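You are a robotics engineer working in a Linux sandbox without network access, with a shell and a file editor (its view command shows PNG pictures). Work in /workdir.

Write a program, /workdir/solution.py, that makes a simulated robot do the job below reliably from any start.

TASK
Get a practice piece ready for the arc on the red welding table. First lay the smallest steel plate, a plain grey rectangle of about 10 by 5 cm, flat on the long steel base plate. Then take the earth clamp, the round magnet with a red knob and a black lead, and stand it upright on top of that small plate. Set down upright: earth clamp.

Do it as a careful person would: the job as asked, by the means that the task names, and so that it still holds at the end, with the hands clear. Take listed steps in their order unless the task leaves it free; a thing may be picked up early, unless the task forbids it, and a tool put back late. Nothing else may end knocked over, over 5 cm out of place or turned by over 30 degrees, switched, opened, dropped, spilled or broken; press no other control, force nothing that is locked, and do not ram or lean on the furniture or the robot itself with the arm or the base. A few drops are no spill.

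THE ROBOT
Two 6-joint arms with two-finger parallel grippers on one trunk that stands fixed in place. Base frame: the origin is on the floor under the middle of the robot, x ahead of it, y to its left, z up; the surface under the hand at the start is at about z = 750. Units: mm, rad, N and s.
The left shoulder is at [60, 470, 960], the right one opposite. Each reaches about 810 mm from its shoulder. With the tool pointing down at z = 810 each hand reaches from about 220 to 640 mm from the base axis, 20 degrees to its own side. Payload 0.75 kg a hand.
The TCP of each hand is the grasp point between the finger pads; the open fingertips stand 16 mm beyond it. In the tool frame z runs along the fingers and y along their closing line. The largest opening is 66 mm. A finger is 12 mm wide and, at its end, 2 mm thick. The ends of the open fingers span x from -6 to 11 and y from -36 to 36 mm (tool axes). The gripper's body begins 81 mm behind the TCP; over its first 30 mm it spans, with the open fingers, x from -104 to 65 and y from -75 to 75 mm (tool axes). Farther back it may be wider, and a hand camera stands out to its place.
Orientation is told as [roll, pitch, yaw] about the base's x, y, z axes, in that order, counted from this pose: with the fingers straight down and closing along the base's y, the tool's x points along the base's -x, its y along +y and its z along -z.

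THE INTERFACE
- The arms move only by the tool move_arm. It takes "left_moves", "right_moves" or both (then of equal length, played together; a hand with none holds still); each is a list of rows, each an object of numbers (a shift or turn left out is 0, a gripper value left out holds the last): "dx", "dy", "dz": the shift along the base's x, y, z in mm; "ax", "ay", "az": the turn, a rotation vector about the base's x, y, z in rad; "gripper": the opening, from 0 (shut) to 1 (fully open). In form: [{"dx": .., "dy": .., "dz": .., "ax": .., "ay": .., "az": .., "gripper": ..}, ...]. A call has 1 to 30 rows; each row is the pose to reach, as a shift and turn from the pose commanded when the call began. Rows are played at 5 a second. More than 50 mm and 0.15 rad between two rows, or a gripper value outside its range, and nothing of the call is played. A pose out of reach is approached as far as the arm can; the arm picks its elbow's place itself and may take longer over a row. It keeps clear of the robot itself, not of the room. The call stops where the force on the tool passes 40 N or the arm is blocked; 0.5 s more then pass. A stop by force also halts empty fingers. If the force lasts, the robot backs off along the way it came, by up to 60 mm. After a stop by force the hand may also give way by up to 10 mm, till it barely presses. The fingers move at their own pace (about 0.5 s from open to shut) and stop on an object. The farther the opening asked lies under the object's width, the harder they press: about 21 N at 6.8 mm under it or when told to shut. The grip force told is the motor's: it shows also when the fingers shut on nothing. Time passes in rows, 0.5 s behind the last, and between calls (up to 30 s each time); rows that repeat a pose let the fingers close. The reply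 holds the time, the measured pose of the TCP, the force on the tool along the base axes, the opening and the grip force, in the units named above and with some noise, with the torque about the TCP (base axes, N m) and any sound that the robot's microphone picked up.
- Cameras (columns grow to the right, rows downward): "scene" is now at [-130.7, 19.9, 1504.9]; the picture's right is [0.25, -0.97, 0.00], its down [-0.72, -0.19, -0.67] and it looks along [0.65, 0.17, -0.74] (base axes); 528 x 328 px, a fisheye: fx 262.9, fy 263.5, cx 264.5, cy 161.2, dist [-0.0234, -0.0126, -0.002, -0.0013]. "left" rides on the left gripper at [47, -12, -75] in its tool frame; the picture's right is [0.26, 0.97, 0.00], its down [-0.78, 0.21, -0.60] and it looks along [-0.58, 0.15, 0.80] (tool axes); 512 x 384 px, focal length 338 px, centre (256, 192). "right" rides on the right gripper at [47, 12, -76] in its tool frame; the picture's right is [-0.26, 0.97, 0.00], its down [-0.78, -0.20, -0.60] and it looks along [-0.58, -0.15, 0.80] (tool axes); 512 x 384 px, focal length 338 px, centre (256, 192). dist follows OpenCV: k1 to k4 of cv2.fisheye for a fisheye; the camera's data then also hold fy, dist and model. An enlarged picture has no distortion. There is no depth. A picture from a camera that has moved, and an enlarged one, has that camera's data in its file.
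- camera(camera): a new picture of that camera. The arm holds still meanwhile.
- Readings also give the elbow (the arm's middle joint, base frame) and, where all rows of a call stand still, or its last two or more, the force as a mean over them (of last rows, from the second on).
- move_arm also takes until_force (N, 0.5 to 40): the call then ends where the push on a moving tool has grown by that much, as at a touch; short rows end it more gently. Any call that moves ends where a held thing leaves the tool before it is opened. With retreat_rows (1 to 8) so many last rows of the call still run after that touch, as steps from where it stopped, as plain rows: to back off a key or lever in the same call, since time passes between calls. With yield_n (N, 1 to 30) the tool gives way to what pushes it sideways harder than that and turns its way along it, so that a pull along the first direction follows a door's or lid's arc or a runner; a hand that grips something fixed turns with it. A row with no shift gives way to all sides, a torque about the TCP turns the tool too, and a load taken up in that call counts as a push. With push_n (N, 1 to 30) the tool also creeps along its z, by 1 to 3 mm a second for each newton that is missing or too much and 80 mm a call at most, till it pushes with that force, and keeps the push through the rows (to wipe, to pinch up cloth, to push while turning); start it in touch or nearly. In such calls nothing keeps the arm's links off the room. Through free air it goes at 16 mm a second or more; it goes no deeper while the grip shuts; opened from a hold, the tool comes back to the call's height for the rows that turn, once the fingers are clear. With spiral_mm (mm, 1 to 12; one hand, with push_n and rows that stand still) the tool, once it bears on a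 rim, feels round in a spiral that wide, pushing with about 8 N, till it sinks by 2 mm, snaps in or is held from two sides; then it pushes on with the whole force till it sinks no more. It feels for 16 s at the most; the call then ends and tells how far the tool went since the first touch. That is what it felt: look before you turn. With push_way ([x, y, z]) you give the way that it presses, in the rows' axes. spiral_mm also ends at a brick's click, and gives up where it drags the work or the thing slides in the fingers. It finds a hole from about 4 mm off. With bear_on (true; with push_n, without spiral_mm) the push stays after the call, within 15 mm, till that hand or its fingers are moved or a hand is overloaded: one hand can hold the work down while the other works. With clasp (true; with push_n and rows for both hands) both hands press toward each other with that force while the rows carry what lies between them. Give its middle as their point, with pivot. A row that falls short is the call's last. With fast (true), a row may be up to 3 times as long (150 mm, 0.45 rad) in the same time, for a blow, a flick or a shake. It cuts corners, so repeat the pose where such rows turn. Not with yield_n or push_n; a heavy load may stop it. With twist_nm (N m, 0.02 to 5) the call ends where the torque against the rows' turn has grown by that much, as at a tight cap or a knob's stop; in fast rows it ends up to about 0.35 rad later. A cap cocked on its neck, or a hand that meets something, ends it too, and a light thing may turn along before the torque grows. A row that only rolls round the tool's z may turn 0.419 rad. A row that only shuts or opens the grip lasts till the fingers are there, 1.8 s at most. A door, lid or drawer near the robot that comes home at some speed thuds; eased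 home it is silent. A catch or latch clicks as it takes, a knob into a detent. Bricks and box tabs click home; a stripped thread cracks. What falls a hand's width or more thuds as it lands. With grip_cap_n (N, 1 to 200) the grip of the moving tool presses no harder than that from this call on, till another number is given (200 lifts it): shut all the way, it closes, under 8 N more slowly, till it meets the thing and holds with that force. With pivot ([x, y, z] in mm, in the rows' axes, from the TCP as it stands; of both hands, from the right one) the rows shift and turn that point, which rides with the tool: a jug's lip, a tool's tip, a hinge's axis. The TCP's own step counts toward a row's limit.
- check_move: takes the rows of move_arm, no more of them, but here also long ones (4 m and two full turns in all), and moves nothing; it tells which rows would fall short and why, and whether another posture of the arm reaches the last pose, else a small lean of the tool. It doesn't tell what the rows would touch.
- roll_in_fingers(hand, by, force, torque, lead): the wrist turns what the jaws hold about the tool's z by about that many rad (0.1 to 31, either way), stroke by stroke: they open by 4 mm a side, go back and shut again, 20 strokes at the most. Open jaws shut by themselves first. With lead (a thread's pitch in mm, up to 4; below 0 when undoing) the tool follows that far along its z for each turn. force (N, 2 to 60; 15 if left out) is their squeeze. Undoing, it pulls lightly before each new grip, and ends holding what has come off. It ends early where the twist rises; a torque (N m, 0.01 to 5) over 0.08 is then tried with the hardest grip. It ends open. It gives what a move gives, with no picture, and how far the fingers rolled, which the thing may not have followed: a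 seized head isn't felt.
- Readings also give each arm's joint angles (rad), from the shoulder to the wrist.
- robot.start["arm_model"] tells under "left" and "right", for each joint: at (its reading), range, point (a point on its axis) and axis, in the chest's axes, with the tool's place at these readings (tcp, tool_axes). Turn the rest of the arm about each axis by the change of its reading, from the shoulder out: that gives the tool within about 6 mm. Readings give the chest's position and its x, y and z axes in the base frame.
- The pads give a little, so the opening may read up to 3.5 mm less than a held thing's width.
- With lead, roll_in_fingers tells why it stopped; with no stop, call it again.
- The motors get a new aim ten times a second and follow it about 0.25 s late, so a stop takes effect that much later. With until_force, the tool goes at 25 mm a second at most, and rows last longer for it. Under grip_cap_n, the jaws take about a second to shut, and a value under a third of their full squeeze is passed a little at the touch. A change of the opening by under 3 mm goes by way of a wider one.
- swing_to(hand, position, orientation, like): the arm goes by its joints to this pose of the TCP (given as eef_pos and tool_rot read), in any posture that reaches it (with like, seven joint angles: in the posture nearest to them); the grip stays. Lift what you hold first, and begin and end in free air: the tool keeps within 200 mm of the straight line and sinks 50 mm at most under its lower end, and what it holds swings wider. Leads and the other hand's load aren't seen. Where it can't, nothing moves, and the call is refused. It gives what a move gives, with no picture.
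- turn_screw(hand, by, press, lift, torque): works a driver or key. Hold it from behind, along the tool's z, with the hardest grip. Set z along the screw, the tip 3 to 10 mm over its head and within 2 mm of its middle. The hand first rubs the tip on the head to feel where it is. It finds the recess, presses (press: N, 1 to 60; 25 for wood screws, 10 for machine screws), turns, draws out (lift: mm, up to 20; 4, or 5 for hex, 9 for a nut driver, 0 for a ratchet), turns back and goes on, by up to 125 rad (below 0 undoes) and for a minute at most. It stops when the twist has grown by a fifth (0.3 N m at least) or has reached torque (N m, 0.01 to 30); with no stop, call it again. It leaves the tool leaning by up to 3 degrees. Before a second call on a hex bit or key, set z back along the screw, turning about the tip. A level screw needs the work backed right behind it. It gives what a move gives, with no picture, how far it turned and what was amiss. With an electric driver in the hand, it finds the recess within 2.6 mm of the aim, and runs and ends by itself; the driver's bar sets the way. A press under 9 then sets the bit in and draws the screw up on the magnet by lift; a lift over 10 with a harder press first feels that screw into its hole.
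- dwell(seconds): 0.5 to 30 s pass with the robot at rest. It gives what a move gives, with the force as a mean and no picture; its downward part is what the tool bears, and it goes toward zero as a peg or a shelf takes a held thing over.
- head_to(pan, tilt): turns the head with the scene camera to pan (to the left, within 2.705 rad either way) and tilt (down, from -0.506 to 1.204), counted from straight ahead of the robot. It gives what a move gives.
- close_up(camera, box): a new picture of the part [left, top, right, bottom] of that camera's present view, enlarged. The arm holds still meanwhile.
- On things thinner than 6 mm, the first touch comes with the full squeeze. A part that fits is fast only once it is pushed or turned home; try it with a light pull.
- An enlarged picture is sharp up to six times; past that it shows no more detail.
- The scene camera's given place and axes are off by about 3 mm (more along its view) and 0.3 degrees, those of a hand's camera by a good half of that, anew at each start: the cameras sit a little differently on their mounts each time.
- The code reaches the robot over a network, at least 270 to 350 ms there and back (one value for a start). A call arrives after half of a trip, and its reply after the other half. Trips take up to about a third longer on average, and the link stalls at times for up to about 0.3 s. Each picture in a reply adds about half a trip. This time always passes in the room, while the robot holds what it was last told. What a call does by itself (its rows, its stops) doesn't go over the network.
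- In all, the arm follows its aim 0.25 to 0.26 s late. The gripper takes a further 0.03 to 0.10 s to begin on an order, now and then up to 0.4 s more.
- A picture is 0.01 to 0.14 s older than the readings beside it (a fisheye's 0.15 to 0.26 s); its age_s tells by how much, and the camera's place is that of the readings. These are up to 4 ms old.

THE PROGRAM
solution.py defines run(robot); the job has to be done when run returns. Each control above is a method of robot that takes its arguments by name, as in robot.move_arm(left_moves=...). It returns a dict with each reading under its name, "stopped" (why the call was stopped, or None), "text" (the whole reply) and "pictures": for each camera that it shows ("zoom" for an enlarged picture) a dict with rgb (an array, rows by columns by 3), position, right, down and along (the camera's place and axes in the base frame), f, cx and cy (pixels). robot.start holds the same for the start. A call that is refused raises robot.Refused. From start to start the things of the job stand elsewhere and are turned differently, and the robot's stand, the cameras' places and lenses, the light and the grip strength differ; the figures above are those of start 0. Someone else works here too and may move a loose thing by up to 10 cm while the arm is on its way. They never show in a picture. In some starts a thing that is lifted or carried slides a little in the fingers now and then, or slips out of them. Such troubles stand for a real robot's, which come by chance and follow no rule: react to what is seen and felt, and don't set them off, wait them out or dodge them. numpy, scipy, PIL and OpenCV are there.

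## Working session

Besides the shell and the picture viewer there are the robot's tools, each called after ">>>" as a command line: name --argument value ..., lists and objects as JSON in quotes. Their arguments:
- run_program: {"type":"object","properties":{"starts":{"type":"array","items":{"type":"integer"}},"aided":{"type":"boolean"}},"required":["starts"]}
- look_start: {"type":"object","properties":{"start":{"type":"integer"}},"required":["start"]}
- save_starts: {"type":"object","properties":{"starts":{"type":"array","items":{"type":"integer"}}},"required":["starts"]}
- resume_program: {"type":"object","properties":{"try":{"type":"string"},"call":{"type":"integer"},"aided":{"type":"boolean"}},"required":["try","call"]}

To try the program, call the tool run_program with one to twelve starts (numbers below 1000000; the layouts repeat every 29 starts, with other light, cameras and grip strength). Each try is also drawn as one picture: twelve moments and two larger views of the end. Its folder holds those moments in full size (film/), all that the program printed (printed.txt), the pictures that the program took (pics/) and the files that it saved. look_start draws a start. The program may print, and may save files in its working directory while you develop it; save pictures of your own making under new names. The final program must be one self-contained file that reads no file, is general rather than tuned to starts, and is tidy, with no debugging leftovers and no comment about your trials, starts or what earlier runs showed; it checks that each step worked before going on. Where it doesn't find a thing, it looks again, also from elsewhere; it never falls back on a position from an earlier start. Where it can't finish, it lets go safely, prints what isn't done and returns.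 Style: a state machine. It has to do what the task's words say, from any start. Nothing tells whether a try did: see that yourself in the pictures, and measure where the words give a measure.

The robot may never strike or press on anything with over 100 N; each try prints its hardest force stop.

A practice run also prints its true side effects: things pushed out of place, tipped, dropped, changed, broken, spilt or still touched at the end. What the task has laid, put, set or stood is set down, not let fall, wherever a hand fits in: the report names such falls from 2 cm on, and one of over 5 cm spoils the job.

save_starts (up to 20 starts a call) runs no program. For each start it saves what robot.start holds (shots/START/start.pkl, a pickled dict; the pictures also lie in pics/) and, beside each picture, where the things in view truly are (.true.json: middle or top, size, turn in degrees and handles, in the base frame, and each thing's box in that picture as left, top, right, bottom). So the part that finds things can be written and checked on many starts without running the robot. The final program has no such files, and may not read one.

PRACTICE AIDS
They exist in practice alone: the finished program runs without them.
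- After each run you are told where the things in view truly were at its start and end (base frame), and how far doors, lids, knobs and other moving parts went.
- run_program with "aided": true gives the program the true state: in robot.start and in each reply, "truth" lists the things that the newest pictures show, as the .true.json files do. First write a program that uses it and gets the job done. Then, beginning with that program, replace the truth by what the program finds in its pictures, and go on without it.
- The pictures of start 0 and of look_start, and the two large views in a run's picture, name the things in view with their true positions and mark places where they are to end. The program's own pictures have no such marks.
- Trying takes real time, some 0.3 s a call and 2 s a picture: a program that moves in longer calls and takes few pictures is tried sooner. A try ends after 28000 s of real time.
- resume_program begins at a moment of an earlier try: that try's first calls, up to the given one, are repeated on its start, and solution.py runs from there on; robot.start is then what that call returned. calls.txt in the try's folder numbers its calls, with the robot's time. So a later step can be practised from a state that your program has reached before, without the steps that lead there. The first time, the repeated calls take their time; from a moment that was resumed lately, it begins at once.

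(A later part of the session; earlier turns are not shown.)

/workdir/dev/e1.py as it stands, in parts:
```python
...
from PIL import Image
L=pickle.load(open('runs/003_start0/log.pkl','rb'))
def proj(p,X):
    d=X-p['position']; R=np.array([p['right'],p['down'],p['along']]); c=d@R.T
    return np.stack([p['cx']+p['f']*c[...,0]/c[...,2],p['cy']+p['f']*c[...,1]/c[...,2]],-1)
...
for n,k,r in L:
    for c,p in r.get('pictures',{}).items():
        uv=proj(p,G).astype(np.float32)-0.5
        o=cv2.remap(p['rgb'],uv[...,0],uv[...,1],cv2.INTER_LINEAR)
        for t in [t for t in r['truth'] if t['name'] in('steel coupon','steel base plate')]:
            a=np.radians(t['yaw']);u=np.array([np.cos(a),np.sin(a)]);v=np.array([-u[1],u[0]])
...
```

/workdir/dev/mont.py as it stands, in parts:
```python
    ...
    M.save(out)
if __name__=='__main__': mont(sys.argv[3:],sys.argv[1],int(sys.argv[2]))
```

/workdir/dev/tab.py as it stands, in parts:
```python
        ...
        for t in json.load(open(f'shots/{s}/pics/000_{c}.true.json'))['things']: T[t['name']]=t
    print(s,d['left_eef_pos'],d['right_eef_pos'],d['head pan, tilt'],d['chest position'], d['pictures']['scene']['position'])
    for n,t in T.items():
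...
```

View /workdir/dev/a.png

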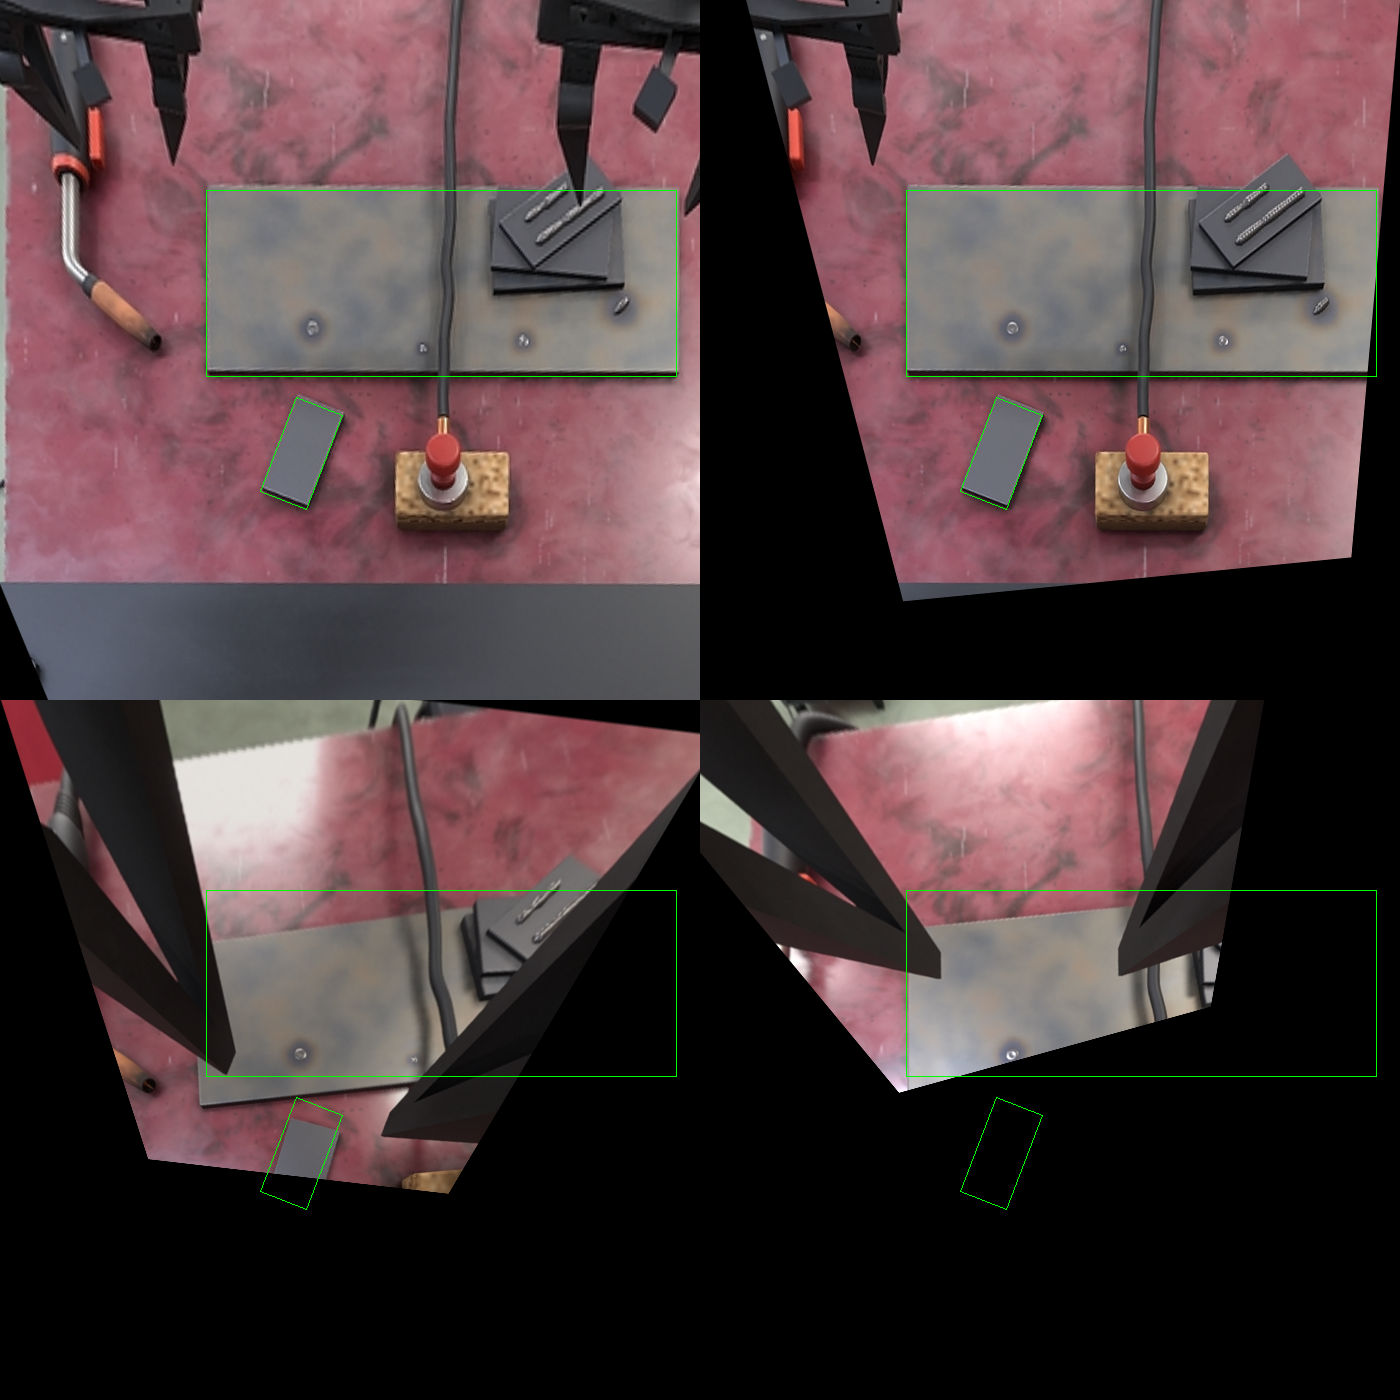

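```bash
cd /workdir; cat > dev/reg0.py <<'E'
import pickle,numpy as np,cv2,time
from PIL import Image
from scipy.spatial.transform import Rotation as Rot
DOWN=np.diag([-1.,1.,-1.])
class View:
    def __init__(s,p):
        s.rgb=p['rgb'];s.pos=np.array(p['position'],float)
        s.R=Rot.from_matrix(np.array([p['right'],p['down'],p['along']]).T).as_matrix()
        s.f=p['f'];s.c=np.array([p['cx'],p['cy']])-0.5
    def moved(s,w,t,piv):
        import copy
        o=copy.copy(s);Q=Rot.from_rotvec(w).as_matrix();o.R=Q@s.R;o.pos=piv+Q@(s.pos-piv)+t;return o
    def project(s,X):
        c=(X-s.pos)@s.R
        return s.c+s.f*c[...,:2]/np.maximum(c[...,2:],1e-3)
    def rays(s,uv):
        return np.concatenate([(uv-s.c)/s.f,np.ones(uv.shape[:-1]+(1,))],-1)@s.R.T
    def on_plane(s,uv,z):
        d=s.rays(uv);return s.pos+d*((z-s.pos[2])/np.minimum(d[...,2],-1e-3))[...,None]
def inrect(G,c,yaw,l,w):
    d=G[...,:2]-np.array(c[:2]);u=np.array([np.cos(yaw),np.sin(yaw)]);v=np.array([-u[1],u[0]])
    return (abs(d@u)<l/2)&(abs(d@v)<w/2)
def feats(rgb,valid,s1,s2):
    g=np.log(rgb.astype(np.float32)+8)
    ch=np.stack([g.mean(-1),1.5*(g[...,0]-g[...,2])],-1)
    m=valid.astype(np.float32)
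    def bl(a,s): return cv2.GaussianBlur(a*m[...,None],(0,0),s).reshape(a.shape)/np.maximum(cv2.GaussianBlur(m,(0,0),s),1e-3)[...,None]
    b=bl(ch,s1)-bl(ch,s2)
    e=bl((b*b).sum(-1,keepdims=True),s2*1.5)
    return b/np.sqrt(e+0.006**2)*m[...,None]
def warp(v,G,mask=None):
    uv=v.project(G).astype(np.float32)
    h,w=v.rgb.shape[:2]
    m=np.full((h,w),255,np.uint8) if mask is None else mask.astype(np.uint8)*255
    return cv2.remap(v.rgb,uv[...,0],uv[...,1],cv2.INTER_LINEAR),cv2.remap(m,uv[...,0],uv[...,1],cv2.INTER_LINEAR)>250
X0,Y0=150,-450
def grid(step,T):
    xs=np.arange(X0,800,step);ys=np.arange(Y0,450,step)
    G=np.stack(list(np.meshgrid(xs,ys,indexing='ij'))+[np.full((len(xs),len(ys)),750.)],-1)
    for n,z in(('steel base plate',758),('steel coupon',756)):
        t=T[n];G[inrect(G,t['centre'],np.radians(t['yaw']),*t['size'][:2]),2]=z
    return G
def register(sv,hv,tcp,T):
    dark=cv2.GaussianBlur(hv.rgb.max(-1),(0,0),1)<70
    hm=~(cv2.dilate(dark.astype(np.uint8),np.ones((9,9)))>0)&(hv.rgb.min(-1)<235)
    G=grid(2,T)
    so,sm=warp(sv,G); sm&=so.max(-1)>60
    def hand(v,G):
        ho,m=warp(v,G,hm);d=G-v.pos;m&=np.linalg.norm(d[...,:2],axis=-1)<-2.2*d[...,2];return ho,m
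    F=feats(so,sm,2,6)
    ho,m=hand(hv,G);H=feats(ho,m,2,6)
    idx=np.argwhere(m);idx=idx[np.random.default_rng(0).choice(len(idx),1200)]
    D=G[idx[:,0],idx[:,1]]-hv.pos;h=H[idx[:,0],idx[:,1]];Z=G[idx[:,0],idx[:,1],2]
    a=np.radians(np.arange(-8,8.1,1));W=np.stack(np.meshgrid(a,a,a),-1).reshape(-1,3);W=W[np.linalg.norm(W,axis=1)<.16]
    Q=Rot.from_rotvec(W).as_matrix();P=tcp+Q@(hv.pos-tcp)
    d=np.einsum('kij,nj->kni',Q,D);X=P[:,None]+d*((Z-P[:,None,2])/d[...,2])[...,None]
    f=cv2.remap(F,((X[...,1]-Y0)/2).astype(np.float32),((X[...,0]-X0)/2).astype(np.float32),cv2.INTER_LINEAR)
    sc=(f*h).sum(-1).mean(-1);k=sc.argmax();far=np.linalg.norm(W-W[k],axis=1)>.06
    print('  coarse',np.degrees(W[k]),sc[k].round(2),sc[far].max().round(2))
    x=np.r_[W[k],0,0,0]
    for step,s1,s2,its in((2,2,6,6),(2,1,4,6),(1,1.2,5,6)):
        G=grid(step,T);so,sm=warp(sv,G); sm&=so.max(-1)>60
        for it in range(its):
            v=hv.moved(x[:3],x[3:],tcp);ho,m=hand(v,G);m&=sm
            F=feats(so,m,s1,s2);H=feats(ho,m,s1,s2)
            B=lambda a:cv2.GaussianBlur(a,(0,0),s2*2)
            cc=B((F*H).sum(-1))/np.sqrt(B((F*F).sum(-1))*B((H*H).sum(-1))+1e-6)
            mm=cv2.erode(m.astype(np.uint8),np.ones((3,3)))>0
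            wt=np.clip(cc[mm],0.05,1)**3
            gx,gy=np.gradient((F+H)/2,step,axis=(0,1));gx=gx[mm];gy=gy[mm]
            X=G[mm];d=X-v.pos
            g=np.stack([gx,gy,-(gx*d[:,:1]+gy*d[:,1:2])/d[:,2:]],-1)
            J=np.concatenate([np.cross((X-tcp-x[3:])[:,None],g),g],-1).reshape(-1,6)
            r=(H-F)[mm].ravel();w=np.repeat(wt,2)/(1+r*r)*0.05*step**2/s1**2
            Pr=np.diag([1/.1**2]*3+[1/10**2]*3)
            A=(J*w[:,None]).T@J+Pr;dx=np.linalg.solve(A,(J*w[:,None]).T@r-Pr@x)
            x=np.r_[(Rot.from_rotvec(dx[:3])*Rot.from_rotvec(x[:3])).as_rotvec(),x[3:]+dx[3:]]
        sd=np.sqrt(np.diag(np.linalg.inv(A)))
        print('  ',step,np.degrees(x[:3]).round(2),x[3:].round(1),'cc',cc[mm].mean().round(2),'sd',np.degrees(sd[:3]).round(2),sd[3:].round(2))
    o=so.copy();o[m]=ho[m]
    return x,o[::-1,::-1][:,100:620]
if __name__=='__main__':
    L=pickle.load(open('runs/003_start0/log.pkl','rb'))
    T={t['name']:t for t in L[1][2]['truth']}
    out=[]
    for n,k,r in L:
        if 'left_eef_pos' in r:last=r
        if n=='camera':
            print(last['left_eef_pos'],last['left_tool_rot'],last['left_joint angles'])
            for i in(1,4):
                t=time.time();x,o=register(View(L[i][2]['pictures']['zoom']),View(r['pictures']['left']),np.array(last['left_eef_pos']),T)
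            out.append(o);print(time.time()-t)
    Image.fromarray(np.vstack([np.hstack(out[:3]),np.hstack(out[3:])])).save('dev/a.png')
E
python3 dev/reg0.py
```

```text
[346.5, 149.1, 902.5] [0.002, -0.002, -0.368] [0.843, 0.339, 0.0, 1.648, -0.002, 1.155, 0.473]
  coarse [-1. -7. -5.] 0.24 0.18
   2 [ 2.39 -5.69 -5.27] [  5.8 -10.   -3.7] cc 0.69 sd [0.23 0.28 0.18] [0.9  1.1  1.75]
   2 [ 2.5  -5.79 -5.2 ] [  5.4 -10.5  -3.8] cc 0.67 sd [0.08 0.09 0.06] [0.3  0.4  0.58]
   1 [ 2.54 -5.79 -5.19] [  5.2 -10.7  -3.5] cc 0.63 sd [0.07 0.07 0.05] [0.25 0.34 0.44]
  coarse [ 2. -6. -6.] 0.26 0.19
   2 [ 2.41 -5.68 -5.2 ] [  5.9 -10.   -3.6] cc 0.7 sd [0.21 0.28 0.17] [0.88 1.04 1.77]
   2 [ 2.52 -5.78 -5.2 ] [  5.4 -10.3  -3.6] cc 0.68 sd [0.07 0.09 0.05] [0.29 0.36 0.56]
   1 [ 2.53 -5.77 -5.19] [  5.2 -10.4  -3.3] cc 0.66 sd [0.05 0.07 0.04] [0.22 0.29 0.41]
2.8276102542877197
[346.4, 148.9, 841.8] [-0.002, 0.002, -0.371] [0.841, 0.435, 0.0, 1.721, 0.003, 0.988, 0.468]
  coarse [-1. -5. -7.] 0.4 0.35
   2 [ 1.75 -5.28 -6.3 ] [ 3.4 -9.9 -2.6] cc 0.74 sd [0.5  0.58 0.4 ] [1.31 1.49 2.38]
   2 [ 2.05 -5.47 -6.16] [  4.  -10.9  -3.8] cc 0.71 sd [0.21 0.21 0.15] [0.44 0.59 0.83]
   1 [ 2.16 -5.38 -6.09] [  3.9 -11.3  -3.5] cc 0.64 sd [0.17 0.16 0.12] [0.33 0.48 0.62]
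  coarse [-2. -5. -7.] 0.39 0.35
   2 [ 1.83 -5.23 -6.26] [ 3.4 -9.9 -2.3] cc 0.73 sd [0.49 0.57 0.39] [1.27 1.46 2.34]
   2 [ 2.11 -5.44 -6.14] [  3.9 -10.7  -3.5] cc 0.73 sd [0.2  0.2  0.14] [0.41 0.55 0.78]
   1 [ 2.19 -5.42 -6.07] [  3.8 -11.   -3.5] cc 0.69 sd [0.15 0.14 0.11] [0.3  0.42 0.54]
2.398972511291504
[347.1, 149.5, 801.5] [0.002, -0.002, -0.368] [0.841, 0.511, 0.0, 1.749, -0.003, 0.881, 0.475]
  coarse [-2. -4. -8.] 0.49 0.44
   2 [ 1.52 -4.67 -6.77] [  1.1 -10.7  -1. ] cc 0.86 sd [0.73 0.78 0.55] [1.66 1.48 2.42]
   2 [ 1.86 -5.31 -6.83] [  2.6 -11.2  -3.6] cc 0.83 sd [0.29 0.28 0.22] [0.6  0.55 0.88]
   1 [ 1.98 -5.34 -6.75] [  2.7 -11.6  -3.7] cc 0.75 sd [0.25 0.25 0.19] [0.45 0.49 0.7 ]
  coarse [-2. -4. -8.] 0.49 0.43
   2 [ 1.61 -4.66 -6.71] [  1.2 -10.7  -0.9] cc 0.86 sd [0.7  0.75 0.54] [1.62 1.45 2.36]
   2 [ 1.9  -5.29 -6.77] [  2.5 -11.   -3.4] cc 0.85 sd [0.27 0.27 0.21] [0.57 0.52 0.84]
   1 [ 1.91 -5.24 -6.69] [  2.8 -11.3  -3.4] cc 0.78 sd [0.22 0.22 0.17] [0.41 0.44 0.62]
2.2928173542022705
[465.7, 107.8, 917.2] [-0.022, -0.021, 0.009] [0.728, 0.705, 0.0, 0.976, 0.003, 1.431, 0.735]
  coarse [ 1. -6. -4.] 0.42 0.31
   2 [ 3.53 -5.88 -3.27] [  3.7 -10.3  -3.8] cc 0.81 sd [0.35 0.28 0.21] [0.95 1.48 1.67]
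   2 [ 3.57 -5.73 -3.32] [  3.8 -10.3  -3. ] cc 0.78 sd [0.11 0.1  0.08] [0.32 0.55 0.62]
   1 [ 3.58 -5.82 -3.36] [  3.5 -10.2  -3.4] cc 0.74 sd [0.09 0.08 0.07] [0.27 0.48 0.51]
  coarse [ 1. -6. -4.] 0.43 0.32
   2 [ 3.58 -5.94 -3.25] [  3.7 -10.2  -4.1] cc 0.82 sd [0.33 0.27 0.21] [0.93 1.43 1.6 ]
   2 [ 3.6  -5.76 -3.31] [  3.8 -10.1  -3.1] cc 0.8 sd [0.11 0.1  0.07] [0.3  0.51 0.59]
   1 [ 3.61 -5.83 -3.34] [  3.6 -10.   -3.5] cc 0.78 sd [0.08 0.08 0.06] [0.24 0.43 0.46]
2.7820217609405518
[311.2, 9.4, 923.7] [0.021, 0.01, 0.0] [1.072, 0.663, 0.0, 1.03, 0.0, 1.473, 1.07]
  coarse [-1. -7. -4.] 0.23 0.17
   2 [ 1.43 -6.51 -3.32] [  2.9 -12.4  -4.9] cc 0.64 sd [0.25 0.21 0.18] [1.11 1.39 1.61]
   2 [ 1.45 -6.52 -3.32] [  3.1 -12.4  -4.9] cc 0.6 sd [0.07 0.07 0.06] [0.36 0.44 0.57]
   1 [ 1.45 -6.54 -3.32] [  3.3 -12.3  -5.2] cc 0.54 sd [0.05 0.06 0.05] [0.28 0.34 0.48]
  coarse [ 0. -6. -5.] 0.24 0.23
   2 [ 1.39 -6.57 -3.3 ] [  3.  -12.   -5.2] cc 0.68 sd [0.12 0.18 0.15] [0.82 1.08 1.47]
   2 [ 1.42 -6.54 -3.32] [  3.3 -12.   -5. ] cc 0.64 sd [0.04 0.07 0.05] [0.27 0.37 0.53]
   1 [ 1.44 -6.55 -3.32] [  3.4 -12.   -5.1] cc 0.58 sd [0.03 0.05 0.04] [0.22 0.29 0.43]
2.7535083293914795
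[310.3, 7.8, 888.7] [-0.01, -0.007, 0.0] [1.075, 0.663, 0.0, 1.147, -0.002, 1.319, 1.073]
  coarse [-2. -7. -5.] 0.26 0.2
   2 [ 0.93 -6.46 -4.28] [  1.3 -10.8  -3.9] cc 0.64 sd [0.47 0.36 0.38] [1.73 2.28 1.96]
   2 [ 1.27 -6.34 -4.23] [  1.6 -12.   -3.8] cc 0.59 sd [0.13 0.13 0.12] [0.55 0.68 0.8 ]
   1 [ 1.33 -6.37 -4.17] [  1.8 -12.2  -4.2] cc 0.51 sd [0.1  0.1  0.09] [0.41 0.48 0.67]
  coarse [-1. -5. -5.] 0.28 0.2
   2 [ 0.91 -6.51 -4.29] [  1.2 -10.3  -4.1] cc 0.64 sd [0.49 0.37 0.38] [1.72 2.31 1.95]
   2 [ 1.3  -6.33 -4.19] [  1.9 -11.8  -3.9] cc 0.58 sd [0.12 0.13 0.12] [0.51 0.63 0.79]
   1 [ 1.34 -6.38 -4.14] [  2.  -11.9  -4.3] cc 0.53 sd [0.08 0.09 0.08] [0.35 0.43 0.62]
2.666684150695801
```

View /workdir/dev/a.png

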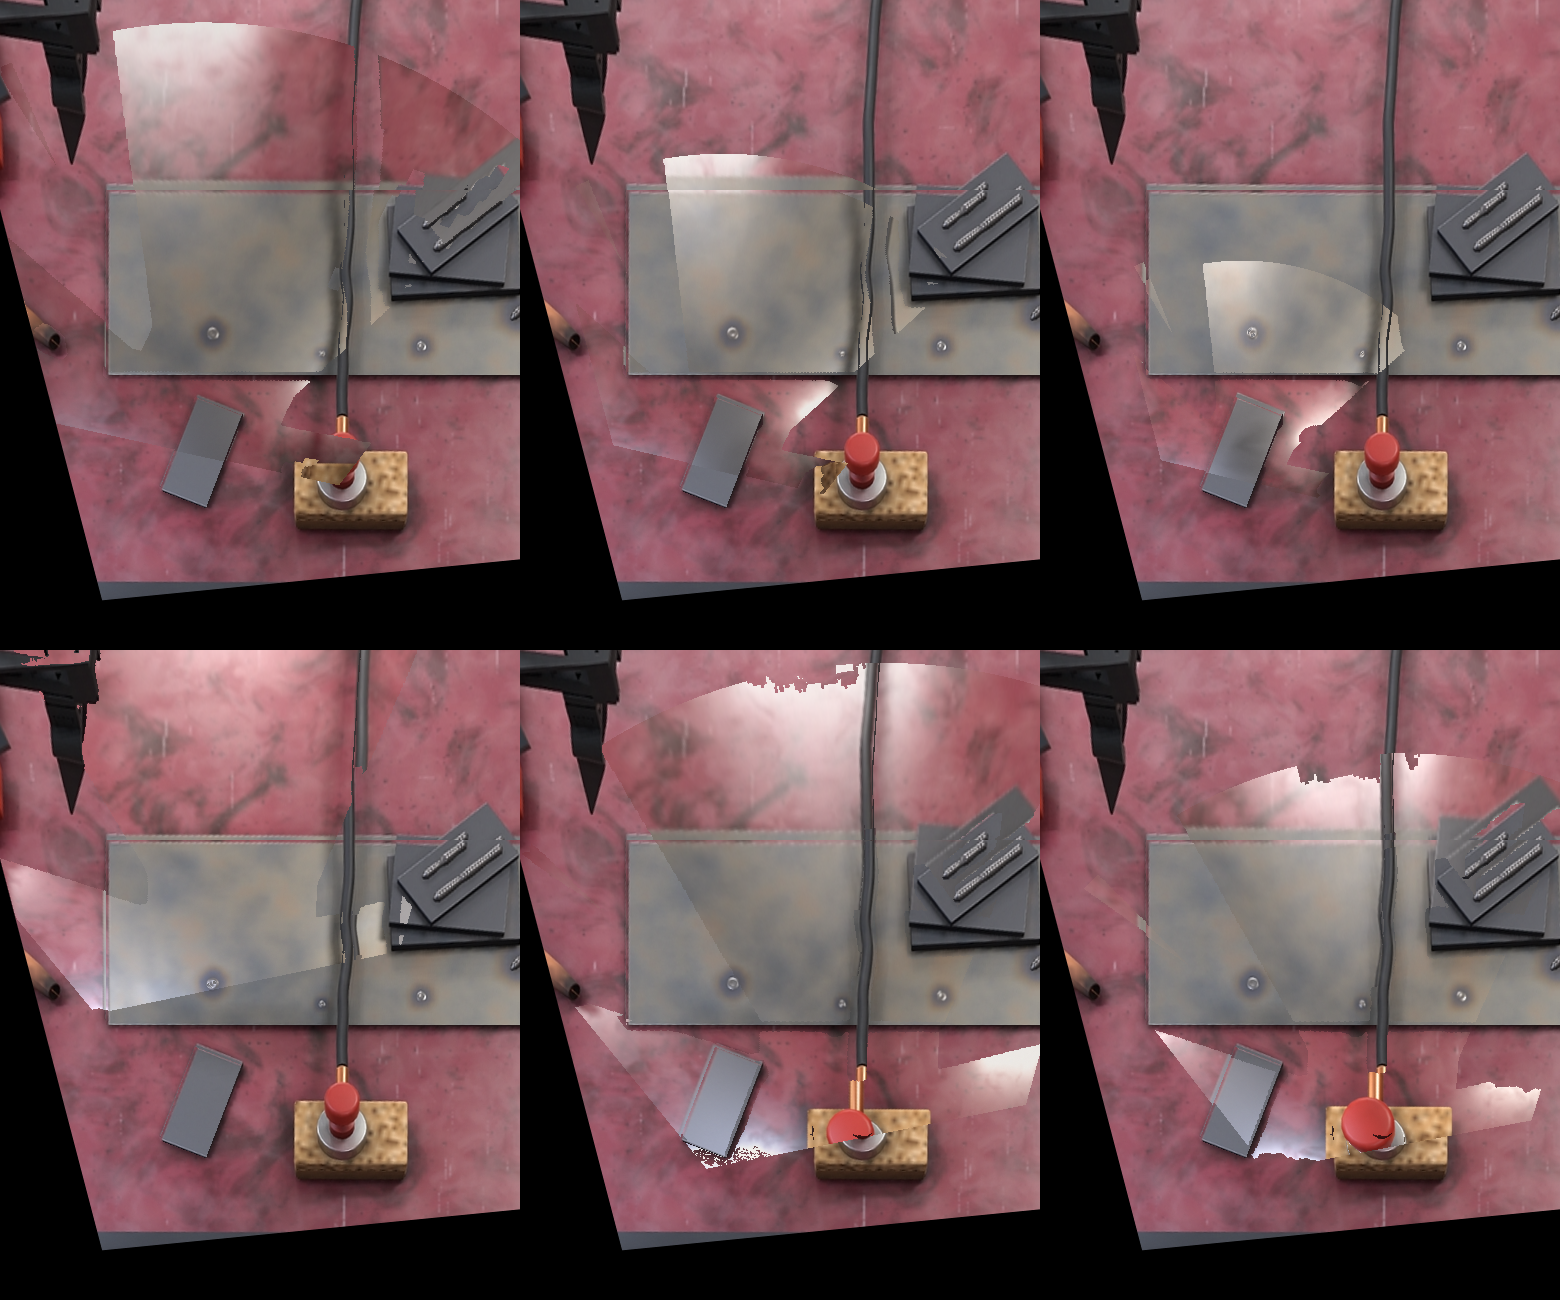

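```bash
cd /workdir; cat > dev/e2.py <<'E'
import pickle,numpy as np
from scipy.spatial.transform import Rotation as Rot
np.set_printoptions(precision=2,suppress=True,linewidth=150)
S=pickle.load(open('shots/0/start.pkl','rb'));M=S['arm_model']['left']
def fk(q):
    R=np.eye(3);t=np.zeros(3);ax=[];pt=[]
    for i in (0,1,3,4,5,6):
        a=R@np.array(M['axis'][i]);a/=np.linalg.norm(a);p=R@np.array(M['point'][i])+t;ax.append(a);pt.append(p)
        Q=Rot.from_rotvec(a*(q[i]-M['at'][i])).as_matrix();R=Q@R;t=Q@(t-p)+p
    return R@M['tcp']+t,R@np.array(M['tool_axes']).T,np.array(ax),np.array(pt)
D=[([346.5,149.1,902.5],[0.843,0.339,0.0,1.648,-0.002,1.155,0.473],[2.53,-5.77,-5.19],[5.2,-10.4,-3.3]),
([346.4,148.9,841.8],[0.841,0.435,0.0,1.721,0.003,0.988,0.468],[2.19,-5.42,-6.07],[3.8,-11,-3.5]),
([347.1,149.5,801.5],[0.841,0.511,0.0,1.749,-0.003,0.881,0.475],[1.91,-5.24,-6.69],[2.8,-11.3,-3.4]),
([465.7,107.8,917.2],[0.728,0.705,0.0,0.976,0.003,1.431,0.735],[3.61,-5.83,-3.34],[3.6,-10,-3.5]),
([311.2,9.4,923.7],[1.072,0.663,0.0,1.03,0.0,1.473,1.07],[1.44,-6.55,-3.32],[3.4,-12,-5.1]),
([310.3,7.8,888.7],[1.075,0.663,0.0,1.147,-0.002,1.319,1.073],[1.34,-6.38,-4.14],[2,-11.9,-4.3])]
for p,q,w,t in D:
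    P,R,ax,pt=fk(q);J=np.r_[ax.T,np.cross(ax,P-pt).T]
    print(P+[0,0,960]-p,np.degrees(np.linalg.solve(J,np.r_[np.radians(w),t])))
E
python3 dev/e2.py; python3 -c "
from PIL import Image
a=Image.open('runs/003_start0/pics/003_zoom.png').crop((150,190,370,390)).resize((880,800),Image.BICUBIC)
b=Image.open('runs/003_start0/pics/025_left.png').crop((200,0,400,200)).resize((800,800),Image.BICUBIC)
M=Image.new('RGB',(1680,800));M.paste(a,(0,0));M.paste(b,(880,0));M.save('dev/a.png')"
```

```text
[ 0.1  -0.14 -0.34] [ 3.18  1.01 -0.89 -6.55 -2.07  0.65]
[ 0.06  0.21 -0.23] [ 3.16  0.96 -0.87 -6.59 -2.08  0.72]
[0.26 0.04 0.59] [ 3.13  0.85 -0.72 -6.72 -2.2   0.71]
[ 0.04 -0.14  0.14] [ 2.94  0.79 -0.72 -6.62 -2.02  0.32]
[-0.19 -0.02 -0.07] [ 2.76  1.57 -1.84 -6.48 -1.6   0.23]
[0.18 0.06 0.38] [ 2.79  1.34 -1.53 -6.44 -1.66  0.18]
```

View /workdir/dev/a.png

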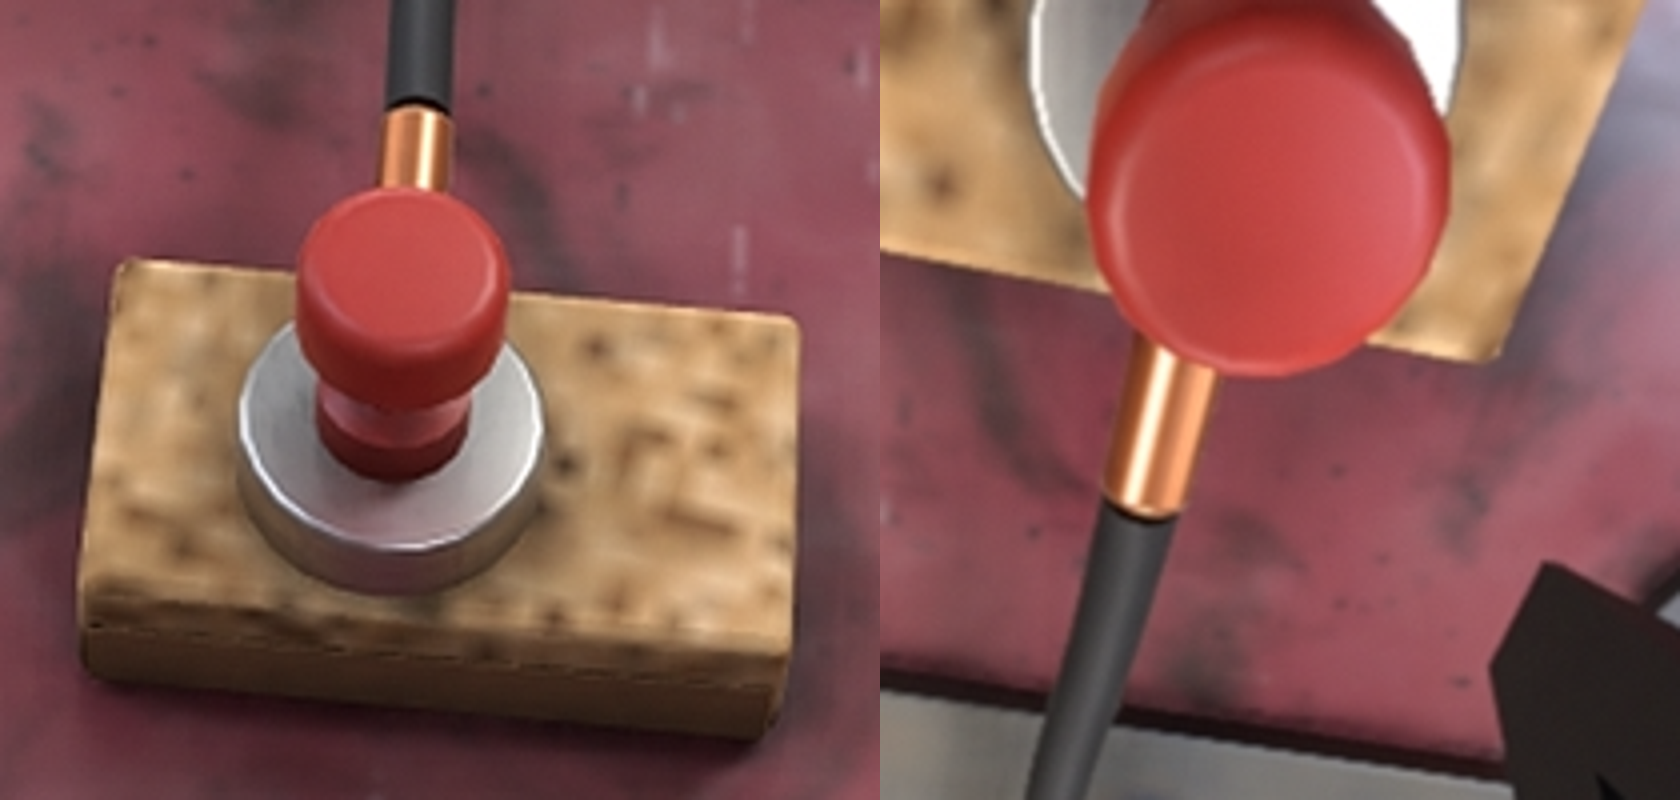

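```bash
cd /workdir; cat > dev/e3.py <<'E'
import pickle,numpy as np,cv2,sys
sys.path.insert(0,'dev')
from reg0 import *
out=[]
for h in('left','right'):
    ims=[];
    for s in range(29):
        S=pickle.load(open(f'shots/{s}/start.pkl','rb'));ims.append(S['pictures'][h]['rgb'])
        v=View(S['pictures'][h]);R=Rot.from_euler('xyz',S[h+'_tool_rot']).as_matrix()@DOWN;p=np.array(S[h+'_eef_pos'])
        if s<3:print((v.pos-p)@R,v.f,v.c,S[h+'_gripper_width'])
    im=np.mean(ims,0).astype(np.uint8);im=cv2.resize(im,None,fx=1.5,fy=1.5)
    for sg in(1,-1):
        P=np.array([[x,sg*y,z] for x,y,z in[(-7,32,17),(7,32,17),(-7,36,17),(7,36,17),(-19,32,-45),(19,32,-45),(19,62,-45),(-19,62,-45)]],float)
        uv=v.project(P@R.T+p)*1.5
        cv2.polylines(im,[cv2.convexHull(uv.round().astype(np.int32))],True,(0,255,0))
    out.append(im)
Image.fromarray(np.hstack(out)).save('dev/a.png')
E
python3 dev/e3.py
```

```text
[ 49.08981306 -12.4639452  -76.10552098] 337.9 [255.5 191.5] 65.9
[ 45.98784256 -13.11023796 -76.0201289 ] 337.9 [255.5 191.5] 66.0
[ 48.09228689 -11.49016947 -76.07494954] 337.9 [255.5 191.5] 66.1
[ 47.0503585   12.07512665 -75.05641266] 337.9 [255.5 191.5] 66.2
[ 46.62771238  12.34944108 -75.11889072] 337.9 [255.5 191.5] 66.1
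[ 47.44841584  12.61987097 -74.98030869] 337.9 [255.5 191.5] 66.0
```

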